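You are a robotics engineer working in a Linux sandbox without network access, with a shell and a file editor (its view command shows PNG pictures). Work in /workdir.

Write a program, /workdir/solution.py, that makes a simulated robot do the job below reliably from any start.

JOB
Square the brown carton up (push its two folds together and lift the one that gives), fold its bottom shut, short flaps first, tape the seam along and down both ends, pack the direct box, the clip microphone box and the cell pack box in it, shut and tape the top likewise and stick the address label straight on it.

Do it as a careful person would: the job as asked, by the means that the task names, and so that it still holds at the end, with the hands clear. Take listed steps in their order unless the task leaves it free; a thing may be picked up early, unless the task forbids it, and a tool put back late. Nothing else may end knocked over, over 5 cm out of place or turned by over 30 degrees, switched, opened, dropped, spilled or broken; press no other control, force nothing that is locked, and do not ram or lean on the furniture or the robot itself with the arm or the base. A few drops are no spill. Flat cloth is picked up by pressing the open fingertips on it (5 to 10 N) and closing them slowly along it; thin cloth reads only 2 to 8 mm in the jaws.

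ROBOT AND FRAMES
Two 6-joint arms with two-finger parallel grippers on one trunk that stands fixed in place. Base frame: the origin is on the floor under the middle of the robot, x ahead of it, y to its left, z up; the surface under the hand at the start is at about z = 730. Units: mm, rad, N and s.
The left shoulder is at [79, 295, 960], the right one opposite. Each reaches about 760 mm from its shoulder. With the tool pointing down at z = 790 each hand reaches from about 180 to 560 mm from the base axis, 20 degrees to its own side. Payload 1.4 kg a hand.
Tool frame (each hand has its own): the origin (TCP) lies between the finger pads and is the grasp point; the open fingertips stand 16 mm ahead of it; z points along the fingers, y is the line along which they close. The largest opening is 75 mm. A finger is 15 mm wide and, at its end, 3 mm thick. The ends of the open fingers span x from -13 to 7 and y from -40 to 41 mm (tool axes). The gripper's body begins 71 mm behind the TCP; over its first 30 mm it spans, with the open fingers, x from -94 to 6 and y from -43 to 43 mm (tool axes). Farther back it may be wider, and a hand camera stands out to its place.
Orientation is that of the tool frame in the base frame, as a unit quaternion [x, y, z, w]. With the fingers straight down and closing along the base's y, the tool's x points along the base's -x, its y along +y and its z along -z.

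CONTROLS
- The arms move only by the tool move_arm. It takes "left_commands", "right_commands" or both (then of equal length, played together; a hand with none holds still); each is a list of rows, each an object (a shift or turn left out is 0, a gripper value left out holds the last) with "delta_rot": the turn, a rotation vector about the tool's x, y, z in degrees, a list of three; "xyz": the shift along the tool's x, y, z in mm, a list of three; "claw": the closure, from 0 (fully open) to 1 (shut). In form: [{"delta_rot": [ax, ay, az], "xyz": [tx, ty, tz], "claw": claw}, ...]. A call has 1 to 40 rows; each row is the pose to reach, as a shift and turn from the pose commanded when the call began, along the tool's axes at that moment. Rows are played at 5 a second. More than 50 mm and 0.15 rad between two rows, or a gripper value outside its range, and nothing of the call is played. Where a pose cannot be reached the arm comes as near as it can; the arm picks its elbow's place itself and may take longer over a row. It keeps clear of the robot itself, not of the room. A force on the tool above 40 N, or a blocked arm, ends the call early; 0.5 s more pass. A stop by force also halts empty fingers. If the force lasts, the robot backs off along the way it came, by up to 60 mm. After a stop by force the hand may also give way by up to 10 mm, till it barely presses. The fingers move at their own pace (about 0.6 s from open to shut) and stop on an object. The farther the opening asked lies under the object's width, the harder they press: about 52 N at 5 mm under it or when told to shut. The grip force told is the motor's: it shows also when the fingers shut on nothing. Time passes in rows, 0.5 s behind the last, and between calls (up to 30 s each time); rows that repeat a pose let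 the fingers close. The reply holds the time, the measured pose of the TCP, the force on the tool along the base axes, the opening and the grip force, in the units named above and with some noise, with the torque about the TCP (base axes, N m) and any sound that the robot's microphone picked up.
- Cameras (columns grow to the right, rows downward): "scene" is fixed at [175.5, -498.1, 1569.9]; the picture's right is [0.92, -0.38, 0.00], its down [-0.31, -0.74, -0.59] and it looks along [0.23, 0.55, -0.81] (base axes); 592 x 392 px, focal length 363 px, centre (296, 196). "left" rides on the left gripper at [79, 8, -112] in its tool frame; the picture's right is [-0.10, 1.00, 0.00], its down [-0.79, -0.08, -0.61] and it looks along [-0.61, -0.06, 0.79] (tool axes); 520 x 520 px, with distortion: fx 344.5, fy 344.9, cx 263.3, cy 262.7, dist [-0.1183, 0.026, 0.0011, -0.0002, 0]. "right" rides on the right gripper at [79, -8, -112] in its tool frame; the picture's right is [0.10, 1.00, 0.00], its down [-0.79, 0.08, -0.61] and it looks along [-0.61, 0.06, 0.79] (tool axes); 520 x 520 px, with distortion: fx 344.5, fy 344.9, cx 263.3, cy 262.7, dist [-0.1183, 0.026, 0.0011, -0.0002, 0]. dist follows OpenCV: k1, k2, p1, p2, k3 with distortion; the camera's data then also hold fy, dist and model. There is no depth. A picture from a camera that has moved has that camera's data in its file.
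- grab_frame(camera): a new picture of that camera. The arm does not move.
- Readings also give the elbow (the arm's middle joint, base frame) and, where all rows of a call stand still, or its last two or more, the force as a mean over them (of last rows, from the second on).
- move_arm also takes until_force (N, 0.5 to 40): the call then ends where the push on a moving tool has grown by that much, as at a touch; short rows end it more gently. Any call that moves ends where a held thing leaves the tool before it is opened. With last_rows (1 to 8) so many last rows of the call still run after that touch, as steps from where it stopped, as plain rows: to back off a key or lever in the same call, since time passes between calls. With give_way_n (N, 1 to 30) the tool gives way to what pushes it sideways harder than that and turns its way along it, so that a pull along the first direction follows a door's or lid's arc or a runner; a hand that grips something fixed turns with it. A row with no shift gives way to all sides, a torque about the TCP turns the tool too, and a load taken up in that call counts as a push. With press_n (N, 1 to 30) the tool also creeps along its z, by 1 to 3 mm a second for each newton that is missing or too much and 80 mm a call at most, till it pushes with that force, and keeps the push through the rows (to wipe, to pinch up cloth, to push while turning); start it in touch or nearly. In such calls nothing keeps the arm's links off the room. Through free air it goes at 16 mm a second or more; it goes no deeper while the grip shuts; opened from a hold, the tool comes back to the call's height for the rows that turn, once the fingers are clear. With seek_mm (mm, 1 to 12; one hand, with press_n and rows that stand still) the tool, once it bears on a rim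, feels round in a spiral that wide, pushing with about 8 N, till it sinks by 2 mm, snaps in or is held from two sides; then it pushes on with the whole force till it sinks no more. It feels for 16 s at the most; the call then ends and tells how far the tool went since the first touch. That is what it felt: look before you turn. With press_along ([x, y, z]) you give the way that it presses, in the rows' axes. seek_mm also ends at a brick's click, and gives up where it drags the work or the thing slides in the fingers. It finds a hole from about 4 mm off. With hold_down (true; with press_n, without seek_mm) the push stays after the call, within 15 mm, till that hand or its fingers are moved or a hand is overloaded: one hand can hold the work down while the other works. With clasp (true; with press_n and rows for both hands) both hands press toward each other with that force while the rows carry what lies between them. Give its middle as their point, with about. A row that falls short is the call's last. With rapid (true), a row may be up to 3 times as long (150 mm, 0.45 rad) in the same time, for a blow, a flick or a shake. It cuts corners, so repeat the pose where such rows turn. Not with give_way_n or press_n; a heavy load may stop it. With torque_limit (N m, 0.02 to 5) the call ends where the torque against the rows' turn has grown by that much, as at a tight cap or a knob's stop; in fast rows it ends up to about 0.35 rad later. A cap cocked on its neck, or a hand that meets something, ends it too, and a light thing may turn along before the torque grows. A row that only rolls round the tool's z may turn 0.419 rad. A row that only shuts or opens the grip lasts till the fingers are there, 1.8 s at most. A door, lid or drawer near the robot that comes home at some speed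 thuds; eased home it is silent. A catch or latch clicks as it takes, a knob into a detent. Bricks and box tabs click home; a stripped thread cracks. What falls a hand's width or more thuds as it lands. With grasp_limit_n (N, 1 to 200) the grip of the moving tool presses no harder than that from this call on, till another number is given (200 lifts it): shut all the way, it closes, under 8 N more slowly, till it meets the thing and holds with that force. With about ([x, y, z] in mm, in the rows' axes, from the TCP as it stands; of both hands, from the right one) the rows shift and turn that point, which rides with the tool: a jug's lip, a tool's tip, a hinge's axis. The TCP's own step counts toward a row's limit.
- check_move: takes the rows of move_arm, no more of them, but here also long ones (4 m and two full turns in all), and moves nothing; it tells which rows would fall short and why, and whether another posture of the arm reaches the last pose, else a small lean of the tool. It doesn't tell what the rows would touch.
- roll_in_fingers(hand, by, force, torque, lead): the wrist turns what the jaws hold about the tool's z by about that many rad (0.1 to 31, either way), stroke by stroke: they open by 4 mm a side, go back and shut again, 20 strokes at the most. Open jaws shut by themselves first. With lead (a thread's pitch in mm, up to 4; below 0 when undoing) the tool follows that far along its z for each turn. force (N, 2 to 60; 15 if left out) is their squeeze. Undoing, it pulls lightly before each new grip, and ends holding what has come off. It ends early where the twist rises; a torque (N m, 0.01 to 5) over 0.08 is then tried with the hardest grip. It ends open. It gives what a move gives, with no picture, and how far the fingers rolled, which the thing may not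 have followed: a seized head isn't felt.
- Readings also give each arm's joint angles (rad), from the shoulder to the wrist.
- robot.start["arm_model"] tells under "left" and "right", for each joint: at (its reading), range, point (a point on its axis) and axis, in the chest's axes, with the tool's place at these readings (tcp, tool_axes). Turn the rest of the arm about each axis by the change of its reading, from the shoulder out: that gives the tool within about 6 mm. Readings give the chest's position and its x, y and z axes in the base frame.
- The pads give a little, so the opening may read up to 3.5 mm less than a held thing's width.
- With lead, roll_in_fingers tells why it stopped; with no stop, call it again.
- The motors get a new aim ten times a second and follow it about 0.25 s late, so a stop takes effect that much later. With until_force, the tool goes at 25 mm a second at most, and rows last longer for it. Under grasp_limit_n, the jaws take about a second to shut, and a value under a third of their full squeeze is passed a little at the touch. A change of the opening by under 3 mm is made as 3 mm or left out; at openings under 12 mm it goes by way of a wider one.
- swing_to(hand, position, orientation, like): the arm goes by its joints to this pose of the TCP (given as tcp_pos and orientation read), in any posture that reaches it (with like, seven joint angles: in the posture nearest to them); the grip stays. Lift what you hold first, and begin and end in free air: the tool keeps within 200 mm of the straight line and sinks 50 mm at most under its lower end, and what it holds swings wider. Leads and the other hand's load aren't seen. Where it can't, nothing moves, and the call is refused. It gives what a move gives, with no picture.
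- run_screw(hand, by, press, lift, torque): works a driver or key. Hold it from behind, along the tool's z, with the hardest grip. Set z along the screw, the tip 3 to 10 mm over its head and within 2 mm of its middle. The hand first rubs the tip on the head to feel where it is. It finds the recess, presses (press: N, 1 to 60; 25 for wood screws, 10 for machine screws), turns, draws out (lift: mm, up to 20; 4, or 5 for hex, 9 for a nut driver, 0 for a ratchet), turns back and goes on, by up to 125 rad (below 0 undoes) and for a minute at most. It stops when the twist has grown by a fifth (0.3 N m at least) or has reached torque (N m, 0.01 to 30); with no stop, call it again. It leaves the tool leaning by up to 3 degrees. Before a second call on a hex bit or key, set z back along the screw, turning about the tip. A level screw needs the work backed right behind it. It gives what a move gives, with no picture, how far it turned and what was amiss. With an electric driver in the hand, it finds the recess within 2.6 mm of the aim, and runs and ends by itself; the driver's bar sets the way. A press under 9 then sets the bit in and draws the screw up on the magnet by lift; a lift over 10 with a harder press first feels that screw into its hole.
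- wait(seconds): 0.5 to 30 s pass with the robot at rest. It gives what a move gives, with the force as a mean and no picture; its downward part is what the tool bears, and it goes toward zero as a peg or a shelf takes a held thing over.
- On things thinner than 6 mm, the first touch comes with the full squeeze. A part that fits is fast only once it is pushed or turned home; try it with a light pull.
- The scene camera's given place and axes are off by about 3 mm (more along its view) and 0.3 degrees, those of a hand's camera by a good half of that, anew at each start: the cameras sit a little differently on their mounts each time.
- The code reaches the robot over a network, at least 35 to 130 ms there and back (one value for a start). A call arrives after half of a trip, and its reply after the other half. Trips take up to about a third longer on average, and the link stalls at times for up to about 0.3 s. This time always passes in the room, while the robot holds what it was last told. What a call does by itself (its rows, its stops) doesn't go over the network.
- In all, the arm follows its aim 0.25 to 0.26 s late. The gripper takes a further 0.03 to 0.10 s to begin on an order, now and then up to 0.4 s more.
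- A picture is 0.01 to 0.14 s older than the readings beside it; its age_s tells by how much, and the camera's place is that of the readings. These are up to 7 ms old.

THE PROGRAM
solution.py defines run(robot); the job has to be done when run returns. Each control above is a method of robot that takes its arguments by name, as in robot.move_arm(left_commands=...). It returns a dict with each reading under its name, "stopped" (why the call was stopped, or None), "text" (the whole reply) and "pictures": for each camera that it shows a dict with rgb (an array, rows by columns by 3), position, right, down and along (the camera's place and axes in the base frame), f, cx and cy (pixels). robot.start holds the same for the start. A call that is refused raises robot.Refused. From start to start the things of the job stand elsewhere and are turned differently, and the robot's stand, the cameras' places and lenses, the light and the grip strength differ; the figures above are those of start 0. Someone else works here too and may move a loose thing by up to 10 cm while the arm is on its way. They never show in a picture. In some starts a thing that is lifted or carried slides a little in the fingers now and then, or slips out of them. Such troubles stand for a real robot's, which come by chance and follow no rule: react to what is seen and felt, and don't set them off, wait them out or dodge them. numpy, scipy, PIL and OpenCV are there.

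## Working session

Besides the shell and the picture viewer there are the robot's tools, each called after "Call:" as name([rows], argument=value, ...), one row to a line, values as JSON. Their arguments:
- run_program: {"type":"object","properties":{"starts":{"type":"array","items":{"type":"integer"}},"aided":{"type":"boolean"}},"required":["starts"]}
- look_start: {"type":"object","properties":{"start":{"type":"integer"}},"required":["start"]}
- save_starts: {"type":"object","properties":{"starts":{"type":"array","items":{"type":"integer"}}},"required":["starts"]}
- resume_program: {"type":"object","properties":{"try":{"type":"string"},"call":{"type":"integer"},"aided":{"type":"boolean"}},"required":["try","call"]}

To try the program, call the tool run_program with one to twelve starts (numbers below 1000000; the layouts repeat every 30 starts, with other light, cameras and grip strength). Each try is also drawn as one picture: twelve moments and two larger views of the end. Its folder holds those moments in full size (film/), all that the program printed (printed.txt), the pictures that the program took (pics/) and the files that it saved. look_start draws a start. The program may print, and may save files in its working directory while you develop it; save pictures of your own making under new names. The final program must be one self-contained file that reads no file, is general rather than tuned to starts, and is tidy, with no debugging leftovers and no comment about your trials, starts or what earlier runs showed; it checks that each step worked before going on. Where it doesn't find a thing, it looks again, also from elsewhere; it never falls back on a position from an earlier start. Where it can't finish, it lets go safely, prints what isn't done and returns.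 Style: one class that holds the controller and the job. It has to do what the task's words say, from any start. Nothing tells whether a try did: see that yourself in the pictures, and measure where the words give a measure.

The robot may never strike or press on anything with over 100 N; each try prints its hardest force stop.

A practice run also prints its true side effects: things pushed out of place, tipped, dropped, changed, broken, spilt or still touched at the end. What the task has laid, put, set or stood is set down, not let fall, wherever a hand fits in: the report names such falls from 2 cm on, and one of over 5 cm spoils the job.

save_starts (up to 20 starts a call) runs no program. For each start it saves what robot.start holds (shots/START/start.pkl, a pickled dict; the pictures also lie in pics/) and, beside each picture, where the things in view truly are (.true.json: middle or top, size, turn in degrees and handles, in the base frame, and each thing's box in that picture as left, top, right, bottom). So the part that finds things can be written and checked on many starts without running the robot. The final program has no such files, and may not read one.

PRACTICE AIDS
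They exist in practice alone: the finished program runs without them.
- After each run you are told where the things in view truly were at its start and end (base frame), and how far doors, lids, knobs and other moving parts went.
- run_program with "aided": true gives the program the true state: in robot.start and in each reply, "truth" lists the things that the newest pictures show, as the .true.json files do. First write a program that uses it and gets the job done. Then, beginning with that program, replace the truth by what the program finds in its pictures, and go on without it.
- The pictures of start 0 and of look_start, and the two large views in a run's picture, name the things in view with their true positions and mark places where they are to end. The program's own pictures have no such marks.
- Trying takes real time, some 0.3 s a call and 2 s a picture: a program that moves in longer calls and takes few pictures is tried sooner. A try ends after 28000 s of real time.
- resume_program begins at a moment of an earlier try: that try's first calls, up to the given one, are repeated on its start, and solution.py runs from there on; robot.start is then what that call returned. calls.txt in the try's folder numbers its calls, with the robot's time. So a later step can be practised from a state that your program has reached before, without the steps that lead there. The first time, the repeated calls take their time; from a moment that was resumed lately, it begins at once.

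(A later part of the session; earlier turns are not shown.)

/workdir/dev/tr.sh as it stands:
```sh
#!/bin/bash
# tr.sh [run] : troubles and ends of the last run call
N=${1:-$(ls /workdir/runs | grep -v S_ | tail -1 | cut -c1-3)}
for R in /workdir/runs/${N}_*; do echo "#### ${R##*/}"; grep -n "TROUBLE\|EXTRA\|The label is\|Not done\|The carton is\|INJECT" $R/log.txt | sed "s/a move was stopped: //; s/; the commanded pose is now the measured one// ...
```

```bash
cd /workdir; cat src/f_carton.py
```

```text
    # ------------------------------------------------------------------------------------------- squaring

    def seat_in_folds(self):
        """Sets a fingertip's edge into the groove of each fold of the flat carton, with a light touch."""
        self.approach('carton', lambda: {hand: at_fold(hand, *self.frame(), 10, 60) for hand in HANDS}, FOLD_WIDTH)
        c, Y = self.frame()
        lead, ground = {hand: np.zeros(3) for hand in HANDS}, {}

        def at(hand, out, up=0):
            return shifted(at_fold(hand, c, Y, out - 5 * (hand == 'left'), FOLD_HEIGHT[hand] + up), lead[hand])

        def lag():
            p, R = self.aimed('right')
            return (p + R @ FOLD_SPOT['right'] - self.spot('right', FOLD_SPOT['right'])) @ Y[:, 1]

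        for hand in HANDS:
            above = at_fold(hand, c, Y, 11, 12)
            self.move({hand: above}, step=15, hold=1)
            lead[hand] = self.settle(hand, above)
            ground[hand] = self.feel(hand, -UP, FOLD_SPOT[hand], 28)[2] - FOLD_HEEL[hand]
            lead[hand][2] = ground[hand] - TABLE
            self.move({hand: at(hand, 11 + 5 * (hand == 'left'), 6)}, step=5)
        self.move_both(at, (8, 3), (6,), step=3, hold=1)
        lead['right'][2] += ground['right'] + FOLD_HEIGHT['right'] - self.spot('right', FOLD_SPOT['right'])[2]
        free = lag()
        for out in np.arange(3, -14, -1.5):
            self.move_both(at, (out,), hold=1)
            if lag() > free + 2:
                return {hand: self.spot(hand, FOLD_SPOT[hand]) for hand in HANDS}
        raise RuntimeError('the fingers do not meet the folds')

    def raise_fold(self):
        """Pushes the folds together, lifts the right one and leads it up; gives where the right wall stands."""
        edge = self.seat_in_folds()
        c, Y = self.frame()
        along = Y[:, 1]
        foot = level(edge['right'], TABLE + 4) + 143 * along

        def pressing(hand, point, force):
            return self.pushing(hand, tip_at(point, Y @ rx(FOLD_LEAN[hand]) @ DOWN, FOLD_SPOT[hand]), (point, force))

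        def backing(force, down):
            return pressing('left', edge['left'] - FLEX * force * along, -force * along - down * UP)

        def squeezing(hand, force):
            if hand == 'left':
                return backing(force, 2 + 0.1 * force)
            up = np.interp(force, (3, 10), (0, 12))
            return pressing(hand, edge[hand] + (FLEX * force + up ** 2 / 690) * along + up * UP, force * along)

        def raising(hand, shear):
            force = np.interp(shear, (20, 37, 65, 90), (16, 9, 5, 3.5))
            if hand == 'left':
                return backing(force, 1.5)
            point = foot + Y @ rx(-shear) @ vec(0, -141, -2) + (2 * cos(shear) - np.interp(shear, (15, 90), (0, 4))) * UP
            return pressing(hand, point, Y @ rx(0.41 * shear) @ vec(0, force, 0))

        def check_resistance():
            if (edge['left'] - self.spot('left', FOLD_SPOT['left'])) @ along > 20:
                raise RuntimeError('the carton has slipped from the fingers')

        for force in (3, 6, 10, 14, 17):
            self.move_both(squeezing, (force,), step=4, hold=1)
            check_resistance()
        for shears in ((12, 18, 24), (30, 36, 42, 48), range(54, 91, 6)):
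            self.move_both(raising, *zip(shears), step=10, hold=1)
            check_resistance()
            self.set_carton(LYING, foot + (100 - 70 * cos(shears[-1])) * along, Y, np.r_[shears[-1], np.zeros(8)])
        return foot

    def overfold(self, foot, Y, start, farthest, seconds):
        """Leads the top of the right wall to an angle, holds it there and leads it back to upright."""
        def bearing_down(shear, down, ahead):
            pose, point = in_notch(foot, Y, shear)
            return self.pushing('right', pose, (point, ahead * Y[:, 1] - down * UP))

        ahead = 2 * np.sign(farthest - start)
        self.move({'right': [bearing_down(a, 6, ahead) for a in np.linspace(start, farthest, 6)]}, step=10)
        self.dwell(seconds)
        self.move({'right': [bearing_down(a, 4, 0) for a in np.linspace(farthest, 89, 8)]}, step=10, hold=2)
        above = in_notch(foot, Y, 89, 10)[0]
        self.move({'right': [above, shifted(above, Y @ vec(0, -80, 20))]}, hold=2)
        self.set_carton(LYING, foot + 100 * Y[:, 1], Y, np.r_[90, np.zeros(8)])

    def square(self):
        """Opens the flat carton into a tube, and works its creases till they keep it square."""
        if self.things['carton'].shape[SHEAR] < 20:
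            self.move_flat_carton()
            foot, Y = self.raise_fold(), self.frame()[1]
            pose, point = in_notch(foot, Y, 95)
            self.move({'right': self.pushing('right', pose, (point, Y @ vec(0, 2, -6)))})
            self.move({'left': [at_fold('left', foot + 26 * Y[:, 1], Y, out, up) for out, up in ((30, 15), (130, 60))]})
            with self.keeping('right'):
                self.rest('left')
            self.overfold(foot, Y, 95, 135, 12)
        for seconds, tolerance in ((25, 4.5), (30, 6), (None, 9)):
            shear = self.look('carton', [10] + [2] * 8).shape[SHEAR]
            if abs(shear - 90) < tolerance:
                return
            if seconds:
                c, Y = self.frame()
                foot = level(c, TABLE + 4) - (100 - 70 * cos(shear)) * Y[:, 1]
                self.travel('right', in_notch(foot, Y, shear + 1, 35)[0], FOLD_WIDTH['right'])
                self.move({'right': in_notch(foot, Y, shear + 1, 5)[0]}, step=10)
                self.overfold(foot, Y, shear + 1, *((135, seconds) if shear < 90 else (140 - shear, 2)))
        raise RuntimeError('the carton is not square')

    # ------------------------------------------------------------------------------- turning and sliding it

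    def open_end(self):
        """Where the flaps that point up, or toward the robot, begin in the carton's shape."""
        return BOTTOM if self.turns in (LYING, INVERTED) else TOP

    def tip_by_flap(self, place):
        """Stands the lying tube on its far end at a place, by the upper flap of its near end."""
        self.rest('left')
        self.approach('carton', lambda: {'right': at_fork(*self.frame(), 0, 58, -35, 5)}, {'right': 45})
        (c, Y), foot = self.frame(), STANDING[self.turns + 1] - TABLE
        self.move({'right': at_fork(c, Y, 0, 58, 28, 5)}, step=10, hold=1)
        self.move({'right': [at_fork(hinged_at(c, Y, foot, a), Y, a, 58, 28, min(5 + 1.3 * a, 18))
                             for a in (4, 10, 17, 24, 32)]}, step=12, hold=1)
        start = hinged_at(c, Y, foot, 32)
        self.move({'right': [at_fork(start, Y, 32, 58, 28, low) for low in np.linspace(14, 0, 5)]},
                  width={'right': np.linspace(37, 0, 5)}, hold=3, grasp_limit_n=15)
        if self.reply['right_width'] < 1:
            raise RuntimeError('the flap is not between the fingers')
        way = []
        for share in np.linspace(0, 1, 8)[1:]:
            tipped = 32 + 58 * share
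            middle, heading = blend((start, Y), place, min(1, 1.5 * share))
            height = hinged_at(c, Y, foot, tipped)[2] + 10 * min(1, 4 * share)
            way.append(at_fork(level(middle, height), heading, tipped, 90 - tipped, 28))
        self.move({'right': way}, hold=1)
        self.move({'right': at_fork(level(place[0], TABLE + foot + 1), place[1], 90, 0, 28)}, step=4, hold=1)
        self.grip('right', 30)
        self.set_carton(self.turns + 1, *place, self.things['carton'].shape)
        p, R = self.aimed('right')
        self.move({'right': (p + 52 * UP, place[1] @ ry(-20) @ place[1].T @ R)}, step=15, hold=1)
        self.rest('right')

    def clasping(self, hand, point, Y, pitch, force, out=0):
        """The aim for a hand that presses the carton's end wall beside a point of its middle plane."""
        inward = -SIDE[hand] * Y[:, 1]
        pose = astride(hand, point, Y, pitch, CLASP_LEAN, out - FLEX * force)
        return self.pushing(hand, pose, (point - 104 * inward, force * (inward + 0.05 * UP)))

    def clasp_point(self, c, Y):
        return level(c, CLASP[self.turns][1]) + CLASP[self.turns][0] * Y[:, 0]

    def clasp(self, force):
        """Takes the carton between the hands."""
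        pitch = CLASP[self.turns][2]

        def before(hand, out, up):
            c, Y = self.frame()
            return astride(hand, self.clasp_point(c, Y) + Y @ vec(-0.3 * out, 0, up), Y, pitch, CLASP_LEAN, out)

        self.approach('carton', lambda: {hand: before(hand, 22, 80) for hand in HANDS}, dict.fromkeys(HANDS, WIDEST))
        self.move_both(before, (16, 0))
        self.move_both(before, (3, 0), step=10)
        self.move_both(self.clasping, (self.clasp_point(*self.frame()), self.frame()[1], pitch, force), step=6, hold=1)

    def tip_by_clasp(self, place):
        """Lays the standing carton down away from the robot, with its middle at a place.

        The hands turn it most of the way in the air. It comes down while it goes forward, so that the table
        drags its lower edge the way it has to turn.
        """
        self.clasp(10)
        (c, Y), end = self.frame(), level(place[0], TABLE + 118)
        start, way = self.clasp_point(c, Y), []
        for tipped in np.linspace(0, 72, 13):
            point, heading = blend((start, Y), (end - 50 * place[1][:, 0], place[1]), tipped / 72)
            height = TABLE + (start[2] - TABLE) * cos(tipped) + 118 * sin(tipped) + min(18, 3 * tipped)
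            way.append((level(point, height), heading, CLASP[self.turns][2] - tipped, 10))
        Y = place[1]
        way += [(end + Y @ vec(x, 0, z), Y, -10, 10) for x, z in ((-30, 34), (-12, 14))]
        self.move_both(self.clasping, *way, step=12, hold=1)
        self.move_both(self.clasping, (end, Y, -10, 10), step=5, hold=1)
        self.move_both(self.clasping, (end, Y, -10, 0), step=6)
        self.set_carton((self.turns + 1) % 4, *place, self.things['carton'].shape)
        self.move_both(self.clasping, (end + 10 * UP, Y, 0, 0, 25), (end + 70 * UP, Y, 10, 0, 40), step=15)

    def slide_way(self, place):
        """The places through which the squared carton best gets past the other things to a place."""
        start = self.frame()

        def lane(x, *shares):
            return [(vec(x, *c[1:]), Y) for c, Y in (blend(start, place, share) for share in shares)]

        def worth(way):
            legs = list(zip([start] + way, way))
            room = vec(*[[self.comfort('slide', *blend(*leg, share)) for share in (0.125, 0.375, 0.625, 0.875)]
                         for leg in legs])
            lengths = vec(*[np.linalg.norm((a[0] - b[0])[:2]) for a, b in legs])
            return -lengths @ (1 + (np.maximum(20 - room, 0) / 6) ** 2).mean(1)

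        nearest = min(start[0][0], place[0][0])
        lanes = [lane(nearest - back, *shares) for back in (0, 15, 35) for shares in ((0, 1), (0.5, 1), (0, 0.5))]
        return max([stops + [place] for stops in [[]] + lanes], key=worth)

    def slide(self, place):
        """Slides the squared carton to a place."""
        way = self.slide_way(place)
        self.clasp(8)
        pitch, end, Y = CLASP[self.turns][2], self.clasp_point(*place), place[1]
        self.move_both(self.clasping, *[(self.clasp_point(c, A), A, pitch, 8) for c, A in way], step=15, hold=1)
        self.move_both(self.clasping, (end, Y, pitch, 0), step=6)
        self.set_carton(self.turns, *place, self.things['carton'].shape)
        self.move_both(self.clasping, (end, Y, pitch, 0, 16), (end + Y @ vec(-7, 0, 80), Y, pitch, 0, 22))

    def bring(self, station):
        """Sees to it that the carton stands well for the work at a station."""
        place = self.stations[station]
        for allowance in (0, 0, 4, 8):
            self.look('carton')
            c, Y = self.frame()
            near = np.linalg.norm((c - place[0])[:2]) < 8 and angle_between(Y, place[1]) < 3
            if near or self.comfort(station, c, Y) > min(self.comfort(station, *place) - 4, 8) - allowance:
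                return
            self.slide(place)
        raise RuntimeError('the carton does not come to its place')

    def turn_to(self, turns):
        """Tips the carton away from the robot till it stands on the wanted end."""
        c, Y = self.stations['tape']
        while self.turns != turns:
            if self.comfort('turn', *self.frame()) < -8:
                self.slide((c, Y))
            if self.turns in STANDING:
                self.tip_by_clasp((c + 15 * Y[:, 0], Y))
            else:
                self.tip_by_flap((c, Y))
            self.find_carton()

    # ------------------------------------------------------------------------------------------------ flaps

    def folding(self, contact, ahead=0):
        """A function that gives a hand's aim for pushing a flap with a force."""
        c, Y = self.frame()

        def aim(hand, angle, force=0, radius=56, out=0, up=0):
            pose, point, way = contact(hand, c + Y @ vec(ahead, 0, up), Y, angle, radius, out)
            return self.pushing(hand, pose, (point, force * way))
        return aim

    def lagging(self, hand, contact, angle):
        """How far a hand has stayed short of a flap's place at an angle."""
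        pose, point, way = contact(hand, *self.frame(), angle)
        return (point - compose(self.pose(hand), compose(invert(pose), (point, pose[1])))[0]) @ way

    def set_flaps(self, first, angle):
        shape = self.things['carton'].shape.copy()
        shape[first:first + 2] = angle
        self.things['carton'].shape = shape

    def fold_short_flaps(self):
        """Folds the short flaps far in and holds them there, so that they spring back no farther than level."""
        first = self.open_end()
        angle = self.things['carton'].shape[first:first + 2].min()
        start = (0, 0, 35, 65) if angle < -10 else (min(angle, 55), 0, 56, 25)
        self.approach('carton', lambda: {hand: self.folding(on_short_flap)(hand, *start) for hand in HANDS},
                      dict.fromkeys(HANDS, 0))
        aim = self.folding(on_short_flap)
        self.move_both(aim, *[(0, 2, 40, 15)] * bool(angle < -10), (start[0], 1), step=10, hold=1)
        self.move_both(aim, *[(a, min(5, 2 + a / 4)) for a in np.linspace(start[0], 145, 20)[1:]], step=10, hold=2)
        self.dwell(20)
        lags = vec(*[self.lagging(hand, on_short_flap, 145) for hand in HANDS])
        self.move_both(aim, *zip(np.linspace(130, 55, 6)), step=20)
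        self.springy = HANDS[lags.argmax()] if lags.max() > 1 else None
        self.set_flaps(first, 85 if lags.min() < 7 else 60)
        self.leave_short_flaps(HANDS)
        if lags.min() >= 7:
            raise RuntimeError('the short flaps do not go in')

    def leave_short_flaps(self, hands):
        self.move({hand: shifted(self.aimed(hand), self.frame()[1] @ vec(0, 50 * SIDE[hand], 65)) for hand in hands})

    def push_long_flaps(self, *hands):
        """Pushes these hands' long flaps shut."""
        aim = self.folding(on_long_flap)

        def play(*stages, **options):
            self.move({hand: [aim(hand, *stage) for stage in stages] for hand in hands}, **options)

        play((0, 0, 56, 18))
        play((0, 0, 56, 2), step=8, hold=1)
        for angles in (range(6, 43, 6), range(46, 96, 7)):
            play(*[(a, min(6, 1 + a / 4)) for a in angles], step=10, hold=2)
            if max(self.lagging(hand, on_long_flap, angles[-1]) for hand in hands) > 8:
                play(*zip(np.linspace(angles[-1], 0, 5)), (0, 0, 56, 18), (0, 0, 56, 30, 25), step=15)
                self.set_flaps(self.open_end(), 70)
                raise RuntimeError('a long flap catches on a short one')

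    def fold_long_flaps(self):
        """Folds the long flaps shut and holds them there; they then stay more than half way down.

        A short flap that has sprung back too far is held down till the first long flap lies on it.
        """
        holder = self.springy

        def beside(hand):
            return self.folding(on_long_flap)(hand, 0, 0, 56, 30, 25)

        def on_short(*stage):
            return self.folding(on_short_flap, 27 * SIDE[holder] - 8)(holder, *stage)

        self.approach('carton', lambda: {hand: on_short(50, 0, 56, 30) if hand == holder else beside(hand)
                                         for hand in HANDS}, dict.fromkeys(HANDS, 0))
        if holder:
            self.move({holder: [on_short(a, a / 20) for a in range(50, 101, 10)]}, step=10, hold=1)
            self.push_long_flaps(OTHER[holder])
            self.move({holder: on_short(70, 0, 56, 5)}, step=10)
            self.leave_short_flaps([holder])
            with self.keeping(OTHER[holder]):
                self.travel(holder, beside(holder), hold=2)
        self.push_long_flaps(*[holder] if holder else HANDS)
        self.dwell(15)
        c, Y = self.frame()

        def leaving(hand, x, y, z):
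            return tip_at(c + Y @ vec(SIDE[hand] * x, SIDE[hand] * y, z), Y @ sideways(hand, 52, 8))

        self.move_both(leaving, (28, 15, 110), step=10)
        self.set_flaps(self.open_end() + 2, 53)
        self.move_both(leaving, (0, 110, 125))

    def bend_flaps_out(self):
        """Bends the short flaps of the top outward, to make room for the hand."""
        self.approach('carton', lambda: {hand: self.folding(inside_short_flap)(hand, 0, 0, 55, 22, 45) for hand in HANDS},
                      dict.fromkeys(HANDS, 50))
        aim = self.folding(inside_short_flap)
        self.move_both(aim, (0, 0, 55, 22))
        self.move_both(aim, (0, 0, 55, 2), step=8)
        self.move_both(aim, *[(a, min(4, 1 + a / 5)) for a in np.linspace(5, 75, 8)], step=10, hold=3)
        self.move_both(aim, *zip(np.linspace(65, 25, 5)), (25, 0, 100, 10, 20), step=15)
        self.set_flaps(TOP, -37)
        self.rest('right')
        if self.look('carton', [1] * 5 + [12, 12, 3, 3]).shape[TOP:TOP + 2].max() > -15:
            raise RuntimeError('a short flap is still in the way')
```

Call:
resume_program(try="093_start70", call=441, aided=true)

```text
start 70: the program ran to its end; ended at 1996 s after 597 calls; force stops 0; side effects: post cells was dropped, not set down; cell pack box was let fall 17 cm into its place; picture: runs/094_start70/film.png
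truly, at the start (base frame, mm): brown carton middle [427.0, -242.0, 732.0], turned -19.0 degrees; direct box middle [379.0, -25.0, 748.0], turned 11.0 degrees; clip microphone box middle [342.0, 203.0, 746.0], turned -67.0 degrees; cell pack box middle [592.0, -77.0, 745.0], turned -14.0 degrees; address label middle [647.0, 62.0, 805.0], turned -100.0 degrees; brown carton left wall middle [399.0, -232.0, 738.0], turned to 2.0 degrees (shut 90.0, open 0.0); brown carton left bottom flap middle [372.0, -310.0, 738.0], turned to 0.0 degrees (shut 90.0, open 0.0); brown carton left top flap middle [426.0, -154.0, 738.0], turned to 0.0 degrees (shut 90.0, open 0.0); brown carton front bottom flap middle [399.0, -324.0, 732.0], turned to 0.0 degrees (shut 90.0, open 0.0); brown carton front top flap middle [455.0, -160.0, 732.0], turned to 0.0 degrees (shut 90.0, open 0.0); brown carton back wall middle [560.0, -287.0, 741.0], turned to 178.0 degrees (shut 90.0, open 0.0); brown carton back bottom flap middle [532.0, -369.0, 741.0], turned to 0.0 degrees (shut 90.0, open 0.0); brown carton back top flap middle [588.0, -206.0, 741.0], turned to 0.0 degrees (shut 90.0, open 0.0)
truly, at the end (base frame, mm): brown carton middle [544.0, -120.0, 782.0], turned -85.0 degrees; direct box middle [433.0, -137.0, 755.0], turned -88.0 degrees; brown carton inside top [472.0, -127.0, 738.0], turned -85.0 degrees; clip microphone box middle [495.0, -167.0, 753.0], turned -83.0 degrees; address label middle [647.0, 62.0, 805.0], turned -100.0 degrees
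truly, parts that move: brown carton left wall turns from 90 (shut) to 0 (open) degrees: 2 at the start, 2 to 135 on the way, 87.2 at the end; brown carton left bottom flap turns from 90 (shut) to 0 (open) degrees: 0 at the start, 0 to 149.8 on the way, 89.7 at the end; brown carton left top flap turns from 90 (shut) to 0 (open) degrees: 0 at the start, -71.8 to 123.1 on the way, 74 at the end; brown carton front bottom flap turns from 90 (shut) to 0 (open) degrees: 0 at the start, 0 to 90.3 on the way, 90 at the end; brown carton front top flap turns from 90 (shut) to 0 (open) degrees: 0 at the start, -1.4 to 1.6 on the way, -1.1 at the end; brown carton back wall turns from 90 (shut) to 0 (open) degrees: 178 at the start, 45 to 178 on the way, 92.8 at the end; brown carton back bottom flap turns from 90 (shut) to 0 (open) degrees: 0 at the start, -1.4 to 90.4 on the way, 90 at the end; brown carton back top flap turns from 90 (shut) to 0 (open) degrees: 0 at the start, 0 to 20.8 on the way, 9 at the end
```

```bash
cd /workdir; cat src/i_work.py src/z_run.py src/g_tape.py src/h_pack.py
```

```text
    # ---------------------------------------------------------------------------------------------- the job

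    def prepare(self):
        if not self.stations:
            self.choose_stations()
        self.ready_gun()
        self.park_boxes()

    def shut_bottom(self):
        self.turn_to(INVERTED)
        self.bring('tape')
        self.shut()

    def finish(self):
        self.let_go()
        self.return_gun()
        self.rest(*HANDS)

    def let_go(self):
        """Takes the hands away from the work and sets down what they hold, but for the sticky label."""
        for hand in HANDS:
            self.anchor(hand)
            thing = self.load(hand)
            if thing and not self.holding(hand, thing.girth):
                self.grip(hand, opening_for(thing.name, thing.girth))
                thing.holder, thing.R = None, rz(bearing(thing.R[:, 0]))
                thing.p = level(thing.p, TABLE + thing.height)
                self.mislaid.add(thing.name)
            elif not thing and self.reply[hand + '_gripper_force'] > 4:
                self.grip(hand, self.reply[hand + '_width'] + 16)
            self.back_off(hand)
        for hand in HANDS:
            if self.load(hand) and self.load(hand).origin:
                self.set_down(hand, self.load(hand).origin)
            self.rest(hand)

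    def recover(self):
        """Lets go after a mishap and finds out how things stand."""
        self.let_go()
        if 'carton' in self.things and self.stations:
            self.find_carton()
            for name in sorted(self.mislaid):
                self.find_fallen(name)
                self.mislaid.remove(name)
            self.review()

    def steps(self):
        return [('find the things', self.survey),
                ('make room', self.prepare),
                ('square the carton', self.square),
                ('shut and tape the bottom', self.shut_bottom),
                ('turn the carton upright', lambda: self.turn_to(UPRIGHT)),
                ('pack the boxes', self.pack),
                ('shut and tape the top', self.shut),
                ('stick the label on', self.label)]

    def attempt(self, name, step):
        """Tries a step a few times; tells whether it got done."""
        for tried in range(10):
            try:
                if tried:
                    self.recover()
                step()
                return True
            except (RuntimeError, self.robot.Refused) as trouble:
                print(f'Trying to {name}: {trouble}.')
        return False

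    def work(self):
        steps = self.steps()
        while steps and self.attempt(*steps[0]):
            steps.pop(0)
        if steps:
            self.attempt('let go', self.let_go)
        if 'gun' in self.homes and not self.attempt('put the tape gun back', self.finish):
            steps.append(('put the tape gun back', self.finish))
        if steps:
            print('Not done: ' + '; '.join(name for name, _ in steps) + '.')
        else:
            print('The carton is packed, shut, taped and labelled.')


def run(robot):
    Packer(robot).work()

    # ----------------------------------------------------------------------------------------------- taping

    def gun_aim(self, y, z, raised, force=(0, 0)):
        """The right hand's aim for the roller at a place beside the middle of the carton's top, pressing along y and z."""
        (c, Y), gun = self.frame(), self.things['gun']
        pose = gun_at(c, Y, vec(2, y, z) + self.trim, raised)
        return self.bearing_load('right', compose(pose, invert(gun.grip)), (pose[0] + pose[1] @ ROLLER, Y @ vec(0, *force)))

    def roll(self, *stages):
        """Leads the roller from place to place, and trims its aim by what it misses where it does not press."""
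        (c, Y), gun = self.frame(), self.things['gun']
        for y, z, raised, *force in stages:
            self.move({'right': self.gun_aim(y, z, raised, force or (0, 0))}, step=8, hold=1)
            miss = vec(2, y, z + 54) - (gun.p + gun.R @ ROLLER - c) @ Y
            self.trim = self.trim + np.clip(0.6 * miss, -6, 6) * (vec(0, *(force or (0, 0))) == 0)

    def check_gun(self):
        """Makes sure that the gun has not slid far in the fingers."""
        self.check_grip('right')
        p, R = compose(self.things['gun'].grip, GUN_WORK)
        if np.linalg.norm(p) > 22 or angle_between(np.eye(3), R) > 14:
            raise RuntimeError('the gun has slid in the hand')

    def hold_flaps(self):
        """Presses both long flaps shut with the left hand."""
        pose, _, width = on_both_flaps(*self.frame(), 45, 25)
        self.approach('carton', lambda: {'left': on_both_flaps(*self.frame(), 45, 25)[0]}, {'left': width})
        way, widths = [], []
        for angle in np.linspace(45, 90, 10):
            pose, point, width = on_both_flaps(*self.frame(), angle)
            way.append(self.pushing('left', pose, (point, -np.interp(angle, (45, 90), (0, 10)) * UP)))
            widths.append(width)
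        self.move({'left': way}, step=12, width={'left': widths}, hold=2)
        self.set_flaps(self.open_end() + 2, 90)
        if (self.spot('left', (6, 0, 16)) - point)[2] > 9:
            raise RuntimeError('the long flaps do not shut')

    def pin_carton(self):
        """Presses the carton down with the left hand, in the way that leaves the most room for the gun at its left end."""
        c, Y = self.frame()
        right = np.array([self.posture('right', self.gun_aim(y, z, 3)) for y, z in ((88, 12), (108, 14), (120, -12))])

        def room(way):
            q = np.array([self.inverse('left', over_the_gun(c, Y, up, *way)) for up in (2, 55)])
            gap = ball_gaps(self.balls('left', q), self.balls('right', right).reshape(-1, 4))
            return min(slack(q).min() + 5, self.leeway('left', q, right).min(), gap.min() - 10)

        way = max(itertools.product((8, -10), (-80, -65, -95), (-48, -70)), key=room)
        above, touch = over_the_gun(c, Y, 55, *way), over_the_gun(c, Y, 2, *way)
        self.travel('left', above)
        self.move({'left': shifted(touch, 6 * UP)})
        self.move({'left': self.pushing('left', touch, (touch[0] + 16 * touch[1][:, 2], -11 * UP))}, step=5, hold=1)
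        return above

    def lay_tape(self):
        """Rolls the tape up the right wall, along the seam and down the left wall, and cuts it."""
        Y, sounds = self.frame()[1], len(self.sounds)
        with self.keeping('left'):
            self.move({'right': self.gun_aim(-140, -50, 80)}, hold=2)
            self.check_gun()
            self.roll((-130, -50, 80), (-122, -50, 80), *[(-116, z, 80, 5, 0) for z in (-50, -25, -4)])
            if not self.heard('rip', sounds):
                raise RuntimeError('the tape does not take on the carton')
            self.roll((-116, -2, 80, 1, 0), (-116, 8, 80), (-106, 20, 80), (-86, 18, 76), (-86, 18, 76))
            self.check_gun()
            self.roll((-86, 12, 75, 1, -2), (-84, 12, 75, 1, -5), (-80, 12, 73, 1, -7), (-60, 12, 70, 1, -7),
                      (-40, 12, 70, 1, -7))
        with self.keeping('right'):
            self.move({'left': shifted(self.aimed('left'), Y @ vec(0, 15, 50))}, step=8)
            self.move({'left': shifted(self.aimed('left'), Y @ vec(0, 100, 30))})
            self.travel('left', self.resting('left'), 0)
            self.roll(*[(y, 12, np.interp(y, (-40, 75), (70, 3)), 1, -7) for y in (-10, 20, 50, 75, 88)])
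            above = self.pin_carton()
            self.check_gun()
            self.roll((94, 13, 3, 1, 0), (108, 14, 3, 1, 0), (119, 6, 3), (120, -12, 3))
            sounds = len(self.sounds)
            self.roll((116, -12, 3, -2, 0), *[(116, z, 3, -5, 0) for z in (-14, -25, -40, -55)], (119, -55, 3))
            laid = self.heard('rip', sounds)
            self.move({'left': above}, step=15)
            self.rest('left')
        for y in (126, 145, 170, 195, 220, 240, 260):
            if not self.heard('snap', sounds):
                self.roll((y, -55, np.interp(y, (120, 170), (10, 45))))
        if not (laid and self.heard('snap', sounds)):
            raise RuntimeError('the tape is not laid to its end and cut')

    def tape(self):
        """Tapes the folded end of the carton and puts the gun down again."""
        end = self.open_end()
        self.rest('left')
        self.look('gun')
        self.ready_gun()
        gun = self.take('right', 'gun', GUN_WORK, 22, 200)
        self.trim = np.zeros(3)
        self.travel('right', self.gun_aim(-190, -20, 75), hold=3)
        self.check_gun()
        with self.keeping('right'):
            self.hold_flaps()
        self.lay_tape()
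        self.taped.append(end)
        self.set_flaps(end, 90)
        self.set_down('right', gun.origin)

    def shut(self):
        """Folds and tapes the end of the carton that points up, short flaps first."""
        end = self.open_end()
        if end not in self.taped:
            if self.things['carton'].shape[end:end + 2].min() < 75:
                self.fold_short_flaps()
            self.bring('tape')
            if self.things['carton'].shape[end + 2:end + 4].min() < 40:
                self.fold_long_flaps()
            self.tape()
        bend = np.zeros(9)
        bend[end + 2:end + 4] = 10
        if self.look('carton', bend).shape[end + 2:end + 4].min() < 72:
            self.taped.remove(end)
            raise RuntimeError('the tape does not hold the flaps')
        self.set_flaps(end + 2, 90)

    # ---------------------------------------------------------------------------------------------- packing

    def in_carton(self, name):
        """Whether the left hand's camera sees a box's colour in the open carton, whose shade looks dark orange."""
        c, Y = self.frame()
        self.travel('left', shifted(self.packing_pose('direct box', c, Y, 185)[0], 20 * UP), hold=2)
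        view = self.picture('left')
        opening = np.zeros_like(view.hidden)
        paint(opening, view, corners(part(c + 47 * UP, (66, 96, 1), Y)))
        colour = self.things[name].colour
        shown = tint(view, colour)[0] * (view.hsv[..., 2] > (0.5 if colour == 'orange' else 0))
        return shown[opening > view.hidden].mean() > 0.015

    def pack_box(self, name):
        box = self.things[name]
        grips, girth = self.packing_grips(box), 2 * box.parts[0].half[1]
        if self.grip_ease('left', box, grips, girth + 20).argmax():
            box.R = box.R @ rz(180)
        box = self.take('left', name, grips[0], girth, 18)

        def at(up):
            pose, place = self.packing_pose(name, *self.frame(), up)
            return place[0] - pose[1] @ box.grip[0], pose[1]

        self.approach('carton', lambda: {'left': self.bearing_load('left', at(185))}, {})
        self.check_grip('left')
        self.move({'left': [self.bearing_load('left', at(up)) for up in (140, 95)]})
        if self.jumbled:
            self.move({'left': self.bearing_load('left', at(62))}, step=15, hold=2)
            self.feel('left', -UP, (0, 0, 0), 80)
        else:
            self.move({'left': self.bearing_load('left', at(14))}, step=15, hold=2)
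            self.move({'left': at(6)}, step=5, hold=1)
        self.grip('left', girth + 6)
        self.packed.append(name)
        box.holder = None
        box.p, box.R = self.packing_pose(name, *self.frame(), 0)[1][0], self.frame()[1] @ rz(90)
        self.move({'left': at(70 if self.jumbled else 35)}, step=15)
        if name == 'direct box' and not self.jumbled:
            self.nudge(box)
        self.move({'left': [at(up) for up in (95, 140, 185)]}, hold=1)
        if not self.in_carton(name):
            self.packed.remove(name)
            self.mislaid.add(name)
            raise RuntimeError(f'the {name} is not in the carton')

    def nudge(self, box):
        """Pushes the first box against the near wall of the carton."""
        c, Y = self.frame()

        def at(x, up, lean):
            return tip_at(c + Y @ vec(x, -5, up - 45), Y @ ry(lean) @ rx(-3) @ rz(-90) @ DOWN)

        self.grip('left', 0)
        self.move({'left': [at(28, 52, -10), at(28, 25, -10), at(-17, 25, 6)]}, step=10, hold=1)
        self.move({'left': at(0, 50, 0)}, step=15)
        box.p = level(c + Y @ vec(-44, PACKING[box.name][0][1], 0), box.p[2])

    def pack(self):
        self.review()
        for name in BOXES:
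            if name not in self.packed:
                self.park_boxes()
                if self.things['carton'].shape[TOP:TOP + 2].min() > -15:
                    self.bring('pack')
                if self.things['carton'].shape[TOP:TOP + 2].max() > -15:
                    self.bend_flaps_out()
                self.pack_box(name)

    # -------------------------------------------------------------------------------------------- labelling

    def label_pick(self, hold, depth, up):
        """The left tool's pose with its fingertips so far in from the free end of the label on the feeder."""
        feeder = self.things['feeder']
        end = LABEL_ON_FEEDER - vec(0, LABEL[0].half[1] - depth, -up)
        return tip_at(feeder.p + feeder.R @ end, feeder.R @ rz(180) @ label_axes(*hold))

    def label_lay(self, hold, y, up):
        c, Y = self.frame()
        return tip_at(c + Y @ vec(LABEL_ASIDE, y, 53 + up), Y @ label_axes(60, *hold[1:]))

    def label_hold(self):
        """The ease of the best way to pinch the label, and its pitch, skew and flip."""
        plans = []
        for hold in itertools.product((72, 80, 64, 56), range(-45, 46, 15), (0, 1)):
            pick = self.ease('left', [self.label_pick(hold, *at) for at in ((-25, 20), (13, 0), (-10, 80))], 26, ['feeder'])
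            lay = self.ease('left', [self.label_lay(hold, *at) for at in ((31, 12), (30, 90), (80, 40))], 10, ['carton', *BOXES])
            ease = min(pick.min(), lay.min())
            plans.append((min(ease, 15) - 0.06 * abs(hold[1]) - 0.15 * abs(hold[0] - 72), ease, hold))
        return max(plans)[1:]

    def dab(self, y, force, up=0):
        """The right hand's aim for pressing on the label."""
        c, Y = self.frame()
        point = c + Y @ vec(LABEL_ASIDE, y, 53 + up)
        return self.pushing('right', tip_at(point, Y @ ry(-10) @ rx(30) @ DOWN), (point, -force * UP))

    def label_on_feeder(self, cameras):
        views, R = [self.picture(camera) for camera in cameras], self.things['feeder'].R
        return self.label_brightness(views, R) > 1.45 * max(self.label_brightness(views, R @ rz(180)), 0.5)

    def pick_label(self):
        """Pinches the free end of the label and draws it off the feeder."""
        hold = self.hold = self.label_hold()[1]
        self.approach('feeder', lambda: {'left': self.label_pick(hold, -30, 25)}, {'left': 26})
        if not self.label_on_feeder(['scene', 'left']):
            place = self.things['feeder'].p
            self.find_feeder(self.views_around(place), place - 130, place + 130)
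            raise RuntimeError('the label is not where it was')
        self.move({'left': self.label_pick(hold, -15, 0)}, hold=1)
        lead = self.settle('left', self.label_pick(hold, -15, 0))
        self.move({'left': shifted(self.label_pick(hold, 13, 0), lead)}, step=6, hold=2)
        self.grip('left', 0, grasp_limit_n=200)
        self.move({'left': [self.label_pick(hold, *at) for at in ((13, 15), (10, 45), (0, 70), (-10, 100))]}, step=5)
        label = self.things['label'] = new_thing('label', 'pale', LABEL, 0)
        pinch = tip_at(np.zeros(3), label_axes(90, *hold[1:]))
        label.holder, label.grip = 'left', compose(invert(pinch), (vec(0, -32, 0), np.eye(3)))

    def lay_label(self):
        """Lays the label along the seam, and pins it with the right hand while the left one lets go."""
        def at(y, up, lead=0):
            return shifted(self.label_lay(self.hold, y, up), lead)

        self.approach('carton', lambda: {'left': at(30, 90)}, {})
        if self.label_on_feeder(['scene']):
            del self.things['label']
            raise RuntimeError('the label has stayed on the feeder')
        self.move({'left': at(31, 60)}, hold=1)
        lead = self.settle('left', at(31, 60))
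        self.move({'left': at(31, 12, lead)}, step=5, hold=1)
        del self.things['label']
        self.labelled = True
        with self.keeping('left'):
            self.travel('right', self.dab(-60, 0, 60), 0)
        self.move({'right': self.dab(-25, 0, 12)})
        self.move({'right': self.dab(-25, 5)}, step=4, hold=2)
        self.move({'left': at(31, 14, lead)}, width={'left': 10}, hold=3)
        self.move({'left': [at(42, 14, lead), at(70, 20, lead), at(90, 60, lead)]}, step=5)
        with self.keeping('right'):
            self.rest('left')
        self.move({'right': self.dab(-25, 0, 20)}, step=10)

    def label_on_carton(self):
        """The place and skew of the label on the carton's top, or None if there is none."""
        c, Y = self.frame()
        x, y = np.meshgrid(np.arange(-68.0, 69), np.arange(-98.0, 99))
        top = c + np.dstack([x, y, 0 * x + 53]) @ Y.T
        shown = np.array([self.shown(view, tint(view, 'pale')[0], top) for view in self.views_around(c + 53 * UP)])
        pale = (np.nansum(shown, 0) > 0.5 * np.isfinite(shown).sum(0)).astype(np.uint8)
        patches = cv2.findContours(cv2.morphologyEx(pale, cv2.MORPH_OPEN, np.ones((3, 3))), cv2.RETR_EXTERNAL,
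                                   cv2.CHAIN_APPROX_SIMPLE)[0]
        patch = max(map(cv2.convexHull, patches), key=cv2.contourArea, default=None)
        if patch is None or cv2.contourArea(patch) < 2500:
            return None
        middle, _, angle = cv2.minAreaRect(patch)
        return vec(*middle) - (68, 98), wrap(angle, 90)

    def label(self):
        """Sticks the label on the carton and presses it down along its length."""
        self.rest('right')
        if not self.labelled:
            if not self.load('left'):
                self.bring('tape')
                self.pick_label()
            self.lay_label()
        self.travel('right', self.dab(0, 0, 25), 0)
        for y in (0, 20, 38):
            self.move({'right': self.dab(y, 0, 20)})
            self.move({'right': self.dab(y, 5)}, step=5, hold=2)
            self.move({'right': self.dab(y, 0, 20)}, step=10)
        self.rest('right')
        found = self.label_on_carton()
        if found is None:
            self.labelled = False
            raise RuntimeError('the label is not on the carton')
        print(f'The label is {abs(found[1]):.0f} degrees off the line of the seam.')
```

```bash
cd /workdir; W=200 dev/tr.sh 094; tail -60 runs/094_start70/log.txt | cut -c1-220
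```

```text
#### 094_start70
21:[913] TROUBLE a long flap catches on a short one [shut, fold_long_flaps, push_long_flaps]
39:[1027] TROUBLE a long flap catches on a short one [shut, fold_long_flaps, push_long_flaps]
57:[1140] TROUBLE a long flap catches on a short one [shut, fold_long_flaps, push_long_flaps]
75:[1253] TROUBLE a long flap catches on a short one [shut, fold_long_flaps, push_long_flaps]
93:[1367] TROUBLE a long flap catches on a short one [shut, fold_long_flaps, push_long_flaps]
111:[1480] TROUBLE a long flap catches on a short one [shut, fold_long_flaps, push_long_flaps]
129:[1595] TROUBLE a long flap catches on a short one [shut, fold_long_flaps, push_long_flaps]
147:[1710] TROUBLE a long flap catches on a short one [shut, fold_long_flaps, push_long_flaps]
165:[1822] TROUBLE a long flap catches on a short one [shut, fold_long_flaps, push_long_flaps]
183:[1935] TROUBLE a long flap catches on a short one [shut, fold_long_flaps, push_long_flaps]
194:Not done: shut and tape the top; stick the label on.
[1652]  lag r -7.8
[1655]  see carton s284,l285,r286 ok m0.69 d0.7 (473 -130 783) y-0 s87 e(4 4 1)(0 0 0) a87 b?/90/90/? t74/94/-1/9
[1655] slide (413 -137 730)
[1663]  see carton s287,l288,r289 ok m0.75 d0.6 (470 -132 783) y0 s88 e(0 2 1)(0 0 0) a87 b?/90/90/? t74/94/-1/9
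[1673]  see carton s290,l291,r292 ok m0.88 d0.7 (417 -134 783) y-4 s87 e(1 3 1)(0 0 0) a87 b?/90/90/90 t74/93/-1/9
[1673] fold_long_flaps
[1682]  see carton s293,l294,r295 ok m0.78 d0.9 (415 -138 783) y-4 s86 e(0 -1 1)(0 0 0) a87 b?/90/90/90 t74/93/-1/9
[1691]  lag r -5.0
[1694]  lag r 1.9
[1706]  lag l 13.6
[1710] TROUBLE a long flap catches on a short one ['shut', 'f', 'fold_long_flaps', 'push_long_flaps']
Trying to shut and tape the top: a long flap catches on a short one.
[1710] recover
[1726]  see carton s297 ok m0.96 d1.3 (470 -127 783) y3 s87
[1726]  see carton s298 ok m0.96 d1.3 (470 -127 783) y3 s88
[1726] fold_short_flaps
[1739]  see carton s299,l300,r301 ok m0.65 d0.7 (472 -128 783) y2 s88 e(3 3 1)(0 0 0) a87 b?/90/90/? t74/89/-1/9
[1766]  lag l 14.0
[1766]  lag r -5.4
[1769]  see carton s302,l303,r304 ok m0.75 d0.6 (473 -127 783) y3 s87 e(4 3 1)(0 0 0) a87 b?/90/90/? t74/93/-1/9
[1769] slide (413 -137 730)
[1777]  see carton s305,l306,r307 ok m0.77 d0.8 (470 -129 783) y3 s88 e(1 2 1)(0 0 0) a87 b?/90/90/? t74/93/-1/9
[1787]  see carton s308,l309,r310 ok m0.87 d0.8 (419 -134 783) y-4 s86 e(0 3 1)(0 0 -1) a87 b?/90/90/90 t74/93/-1/9
[1787] fold_long_flaps
[1794]  see carton s311,l312,r313 ok m0.78 d0.8 (418 -138 783) y-4 s87 e(-1 -1 1)(0 0 0) a87 b?/90/90/90 t74/93/-1/9
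[1803]  lag r -6.0
[1806]  lag r 2.2
[1819]  lag l 16.7
[1822] TROUBLE a long flap catches on a short one ['shut', 'f', 'fold_long_flaps', 'push_long_flaps']
Trying to shut and tape the top: a long flap catches on a short one.
[1822] recover
[1839]  see carton s315 ok m0.96 d1.3 (473 -128 783) y1 s87
[1839]  see carton s316 ok m0.97 d1.3 (473 -128 783) y2 s88
[1839] fold_short_flaps
[1851]  see carton s317,l318,r319 ok m0.62 d0.7 (475 -128 783) y1 s87 e(2 3 1)(0 0 0) a87 b?/90/90/? t74/89/-1/9
[1878]  lag l 14.5
[1878]  lag r -6.1
[1882]  see carton s320,l321,r322 ok m0.77 d0.6 (476 -128 783) y1 s87 e(3 4 1)(0 0 0) a87 b?/90/90/? t74/93/-1/9
[1882] slide (413 -137 730)
[1889]  see carton s323,l324,r325 ok m0.74 d0.6 (473 -129 783) y1 s88 e(1 3 1)(0 0 0) a87 b?/90/90/? t74/93/-1/9
[1900]  see carton s326,l327,r328 ok m0.75 d0.7 (419 -135 783) y-4 s88 e(1 3 1)(0 0 0) a87 b?/90/90/90 t74/93/-1/9
[1900] fold_long_flaps
[1906]  see carton s329,l330,r331 ok m0.83 d0.8 (418 -137 783) y-4 s87 e(0 0 1)(0 0 0) a87 b?/90/90/90 t74/93/-1/9
[1916]  lag r -7.6
[1918]  lag r 1.8
[1931]  lag l 12.9
[1935] TROUBLE a long flap catches on a short one ['shut', 'f', 'fold_long_flaps', 'push_long_flaps']
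Trying to shut and tape the top: a long flap catches on a short one.
[1952] == 8 put the tape gun back cpu41
[1954] take right gun
[1964]  grip gun v336 m0.74 d2.6 by(0 0 0) 0deg (387 -593 789) e(0 3 2)
[1964] set_down right (459 -596 759)
[1967]  grip gun v337 m0.92 d2.5 by(0 0 0) 0deg (459 -595 792) e(2 2 0)
[1973] drag gun
[1986] views_around
[1991]  see gun r344,s345 ok m0.77 d1.0 (523 -647 759)
[1991] views_around
Not done: shut and tape the top; stick the label on.
[1996] end cpu42 {'tape': '(413 -137 -3)', 'pack': '(410 45 0)', 'square': '(449 -133 0)'}
{'centre': [647.0, 62.0, 805.0], 'yaw': -100.0, 'tilt': 0, 'foot_top_z': [804.0, 806.0]}
```

View /workdir/runs/094_start70/film.png

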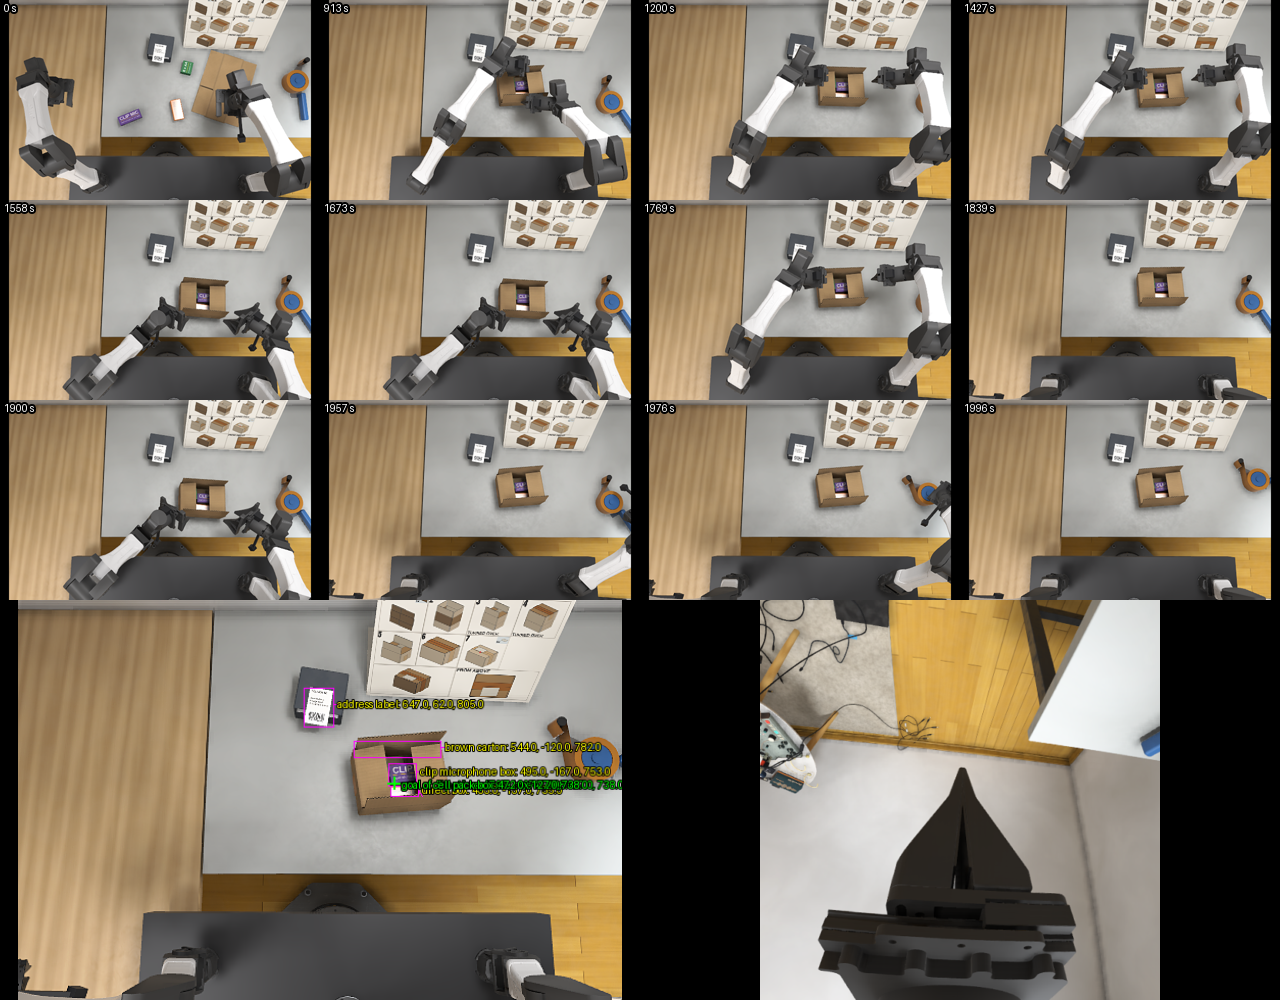

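```bash
cd /workdir; for r in 08[0-9] 09[0-2]; do for d in runs/${r}_start*; do [ -f $d/log.txt ] && grep -H "TROUBLE" $d/log.txt | grep -i "pack" | cut -c1-200; done; done; echo; ls -d runs/08[0-9]_* runs/09[0-2]_* | wc -l; grep -l "left the tool\|slipped" runs/08[0-9]_*/log.txt runs/09[0-2]_*/log.txt | wc -l
```

```text
runs/082_start43/log.txt:[786] TROUBLE a move was stopped: stopped in row 3 (left hand): the force on the tool passed its limit at 55 N (the readings are from after the stop); the commanded pose is no
runs/082_start47/log.txt:[763] TROUBLE a move was stopped: stopped in row 7 (left hand): the held thing left the tool; the commanded pose is now the measured one ['pack', 'f', 'pack_box', 'approach', 
runs/082_start47/log.txt:[798] TROUBLE the left hand cannot reach [641. 168. 824.] ['pack', 'f', 'pack_box', 'f', 'take', 'approach', 'travel', 'posture']
runs/082_start47/log.txt:[802] TROUBLE the left hand cannot reach [641. 168. 824.] ['pack', 'f', 'pack_box', 'f', 'take', 'approach', 'travel', 'posture']
runs/082_start47/log.txt:[804] TROUBLE the left hand cannot reach [641. 168. 824.] ['pack', 'f', 'pack_box', 'f', 'take', 'approach', 'travel', 'posture']
runs/082_start49/log.txt:[717] TROUBLE a move was stopped: stopped in row 6 (left hand): the held thing left the tool; the commanded pose is now the measured one ['pack', 'f', 'pack_box', 'f', 'take',
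runs/082_start49/log.txt:[762] TROUBLE the left hand cannot reach [622. 212. 827.] ['pack', 'f', 'pack_box', 'f', 'take', 'approach', 'travel', 'posture']
runs/082_start49/log.txt:[787] TROUBLE the left hand cannot reach [622. 212. 827.] ['pack', 'f', 'pack_box', 'f', 'take', 'approach', 'travel', 'posture']
runs/082_start49/log.txt:[807] TROUBLE the left hand cannot reach [622. 212. 827.] ['pack', 'f', 'pack_box', 'f', 'take', 'approach', 'travel', 'posture']
runs/082_start62/log.txt:[751] TROUBLE a move was stopped: stopped in row 4 (left hand): the force on the tool passed its limit at 57 N (the readings are from after the stop); the commanded pose is no
runs/082_start62/log.txt:[806] TROUBLE a move was stopped: stopped in row 4 (left hand): the force on the tool passed its limit at 46 N (the readings are from after the stop); the commanded pose is no
runs/082_start62/log.txt:[861] TROUBLE a move was stopped: stopped in row 4 (left hand): the force on the tool passed its limit at 44 N (the readings are from after the stop); the commanded pose is no
runs/082_start62/log.txt:[919] TROUBLE a move was stopped: stopped in row 4 (left hand): the force on the tool passed its limit at 46 N (the readings are from after the stop); the commanded pose is no
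runs/085_start47/log.txt:[725] TROUBLE the fingers have missed the clip microphone box ['pack', 'f', 'pack_box', 'f', 'take']
runs/085_start47/log.txt:[835] TROUBLE a move was stopped: stopped in row 5 (left hand): the held thing left the tool; the commanded pose is now the measured one ['pack', 'f', 'pack_box', 'approach', 
runs/085_start51/log.txt:[776] TROUBLE a move was stopped: stopped in row 6 (left hand): the held thing left the tool; the commanded pose is now the measured one ['pack', 'park_boxes', '<genexpr>', 'p
runs/085_start51/log.txt:[832] TROUBLE a move was stopped: stopped in row 6 (left hand): the held thing left the tool; the commanded pose is now the measured one ['pack', 'park_boxes', '<genexpr>', 'p
runs/085_start52/log.txt:[402] TROUBLE the fingers have missed the cell pack box ['prepare', 'park_boxes', '<genexpr>', 'park', 'transfer', 'f', 'take']
runs/086_start52/log.txt:[1060] TROUBLE a move was stopped: stopped in row 11 (left hand): the held thing left the tool; the commanded pose is now the measured one ['pack', 'park_boxes', '<genexpr>', 
runs/089_start42/log.txt:[694] TROUBLE the right hand has not come to its aim ['pack', 'bring', 'f', 'slide', 'clasp', 'move_both', 'move']
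runs/089_start42/log.txt:[721] TROUBLE the right hand has not come to its aim ['pack', 'bring', 'f', 'slide', 'clasp', 'move_both', 'move']
runs/089_start42/log.txt:[748] TROUBLE the right hand has not come to its aim ['pack', 'bring', 'f', 'slide', 'clasp', 'move_both', 'move']
runs/089_start51/log.txt:[908] TROUBLE a move was stopped: stopped in row 5 (left hand): the held thing left the tool; the commanded pose is now the measured one ['pack', 'park_boxes', '<genexpr>', 'p
runs/089_start65/log.txt:[798] TROUBLE a move was stopped: stopped in row 6 (left hand): the held thing left the tool; the commanded pose is now the measured one ['pack', 'f', 'pack_box', 'f', 'take',
runs/092_start71/log.txt:[677] TROUBLE the fingers have missed the clip microphone box ['pack', 'f', 'pack_box', 'f', 'take']
runs/092_start78/log.txt:[752] TROUBLE a move was stopped: stopped in row 4 (left hand): the held thing left the tool; the commanded pose is now the measured one ['pack', 'f', 'pack_box', 'approach', 
runs/092_start78/log.txt:[1073] TROUBLE the cell pack box is not in the carton ['pack', 'f', 'pack_box']

48
15
```

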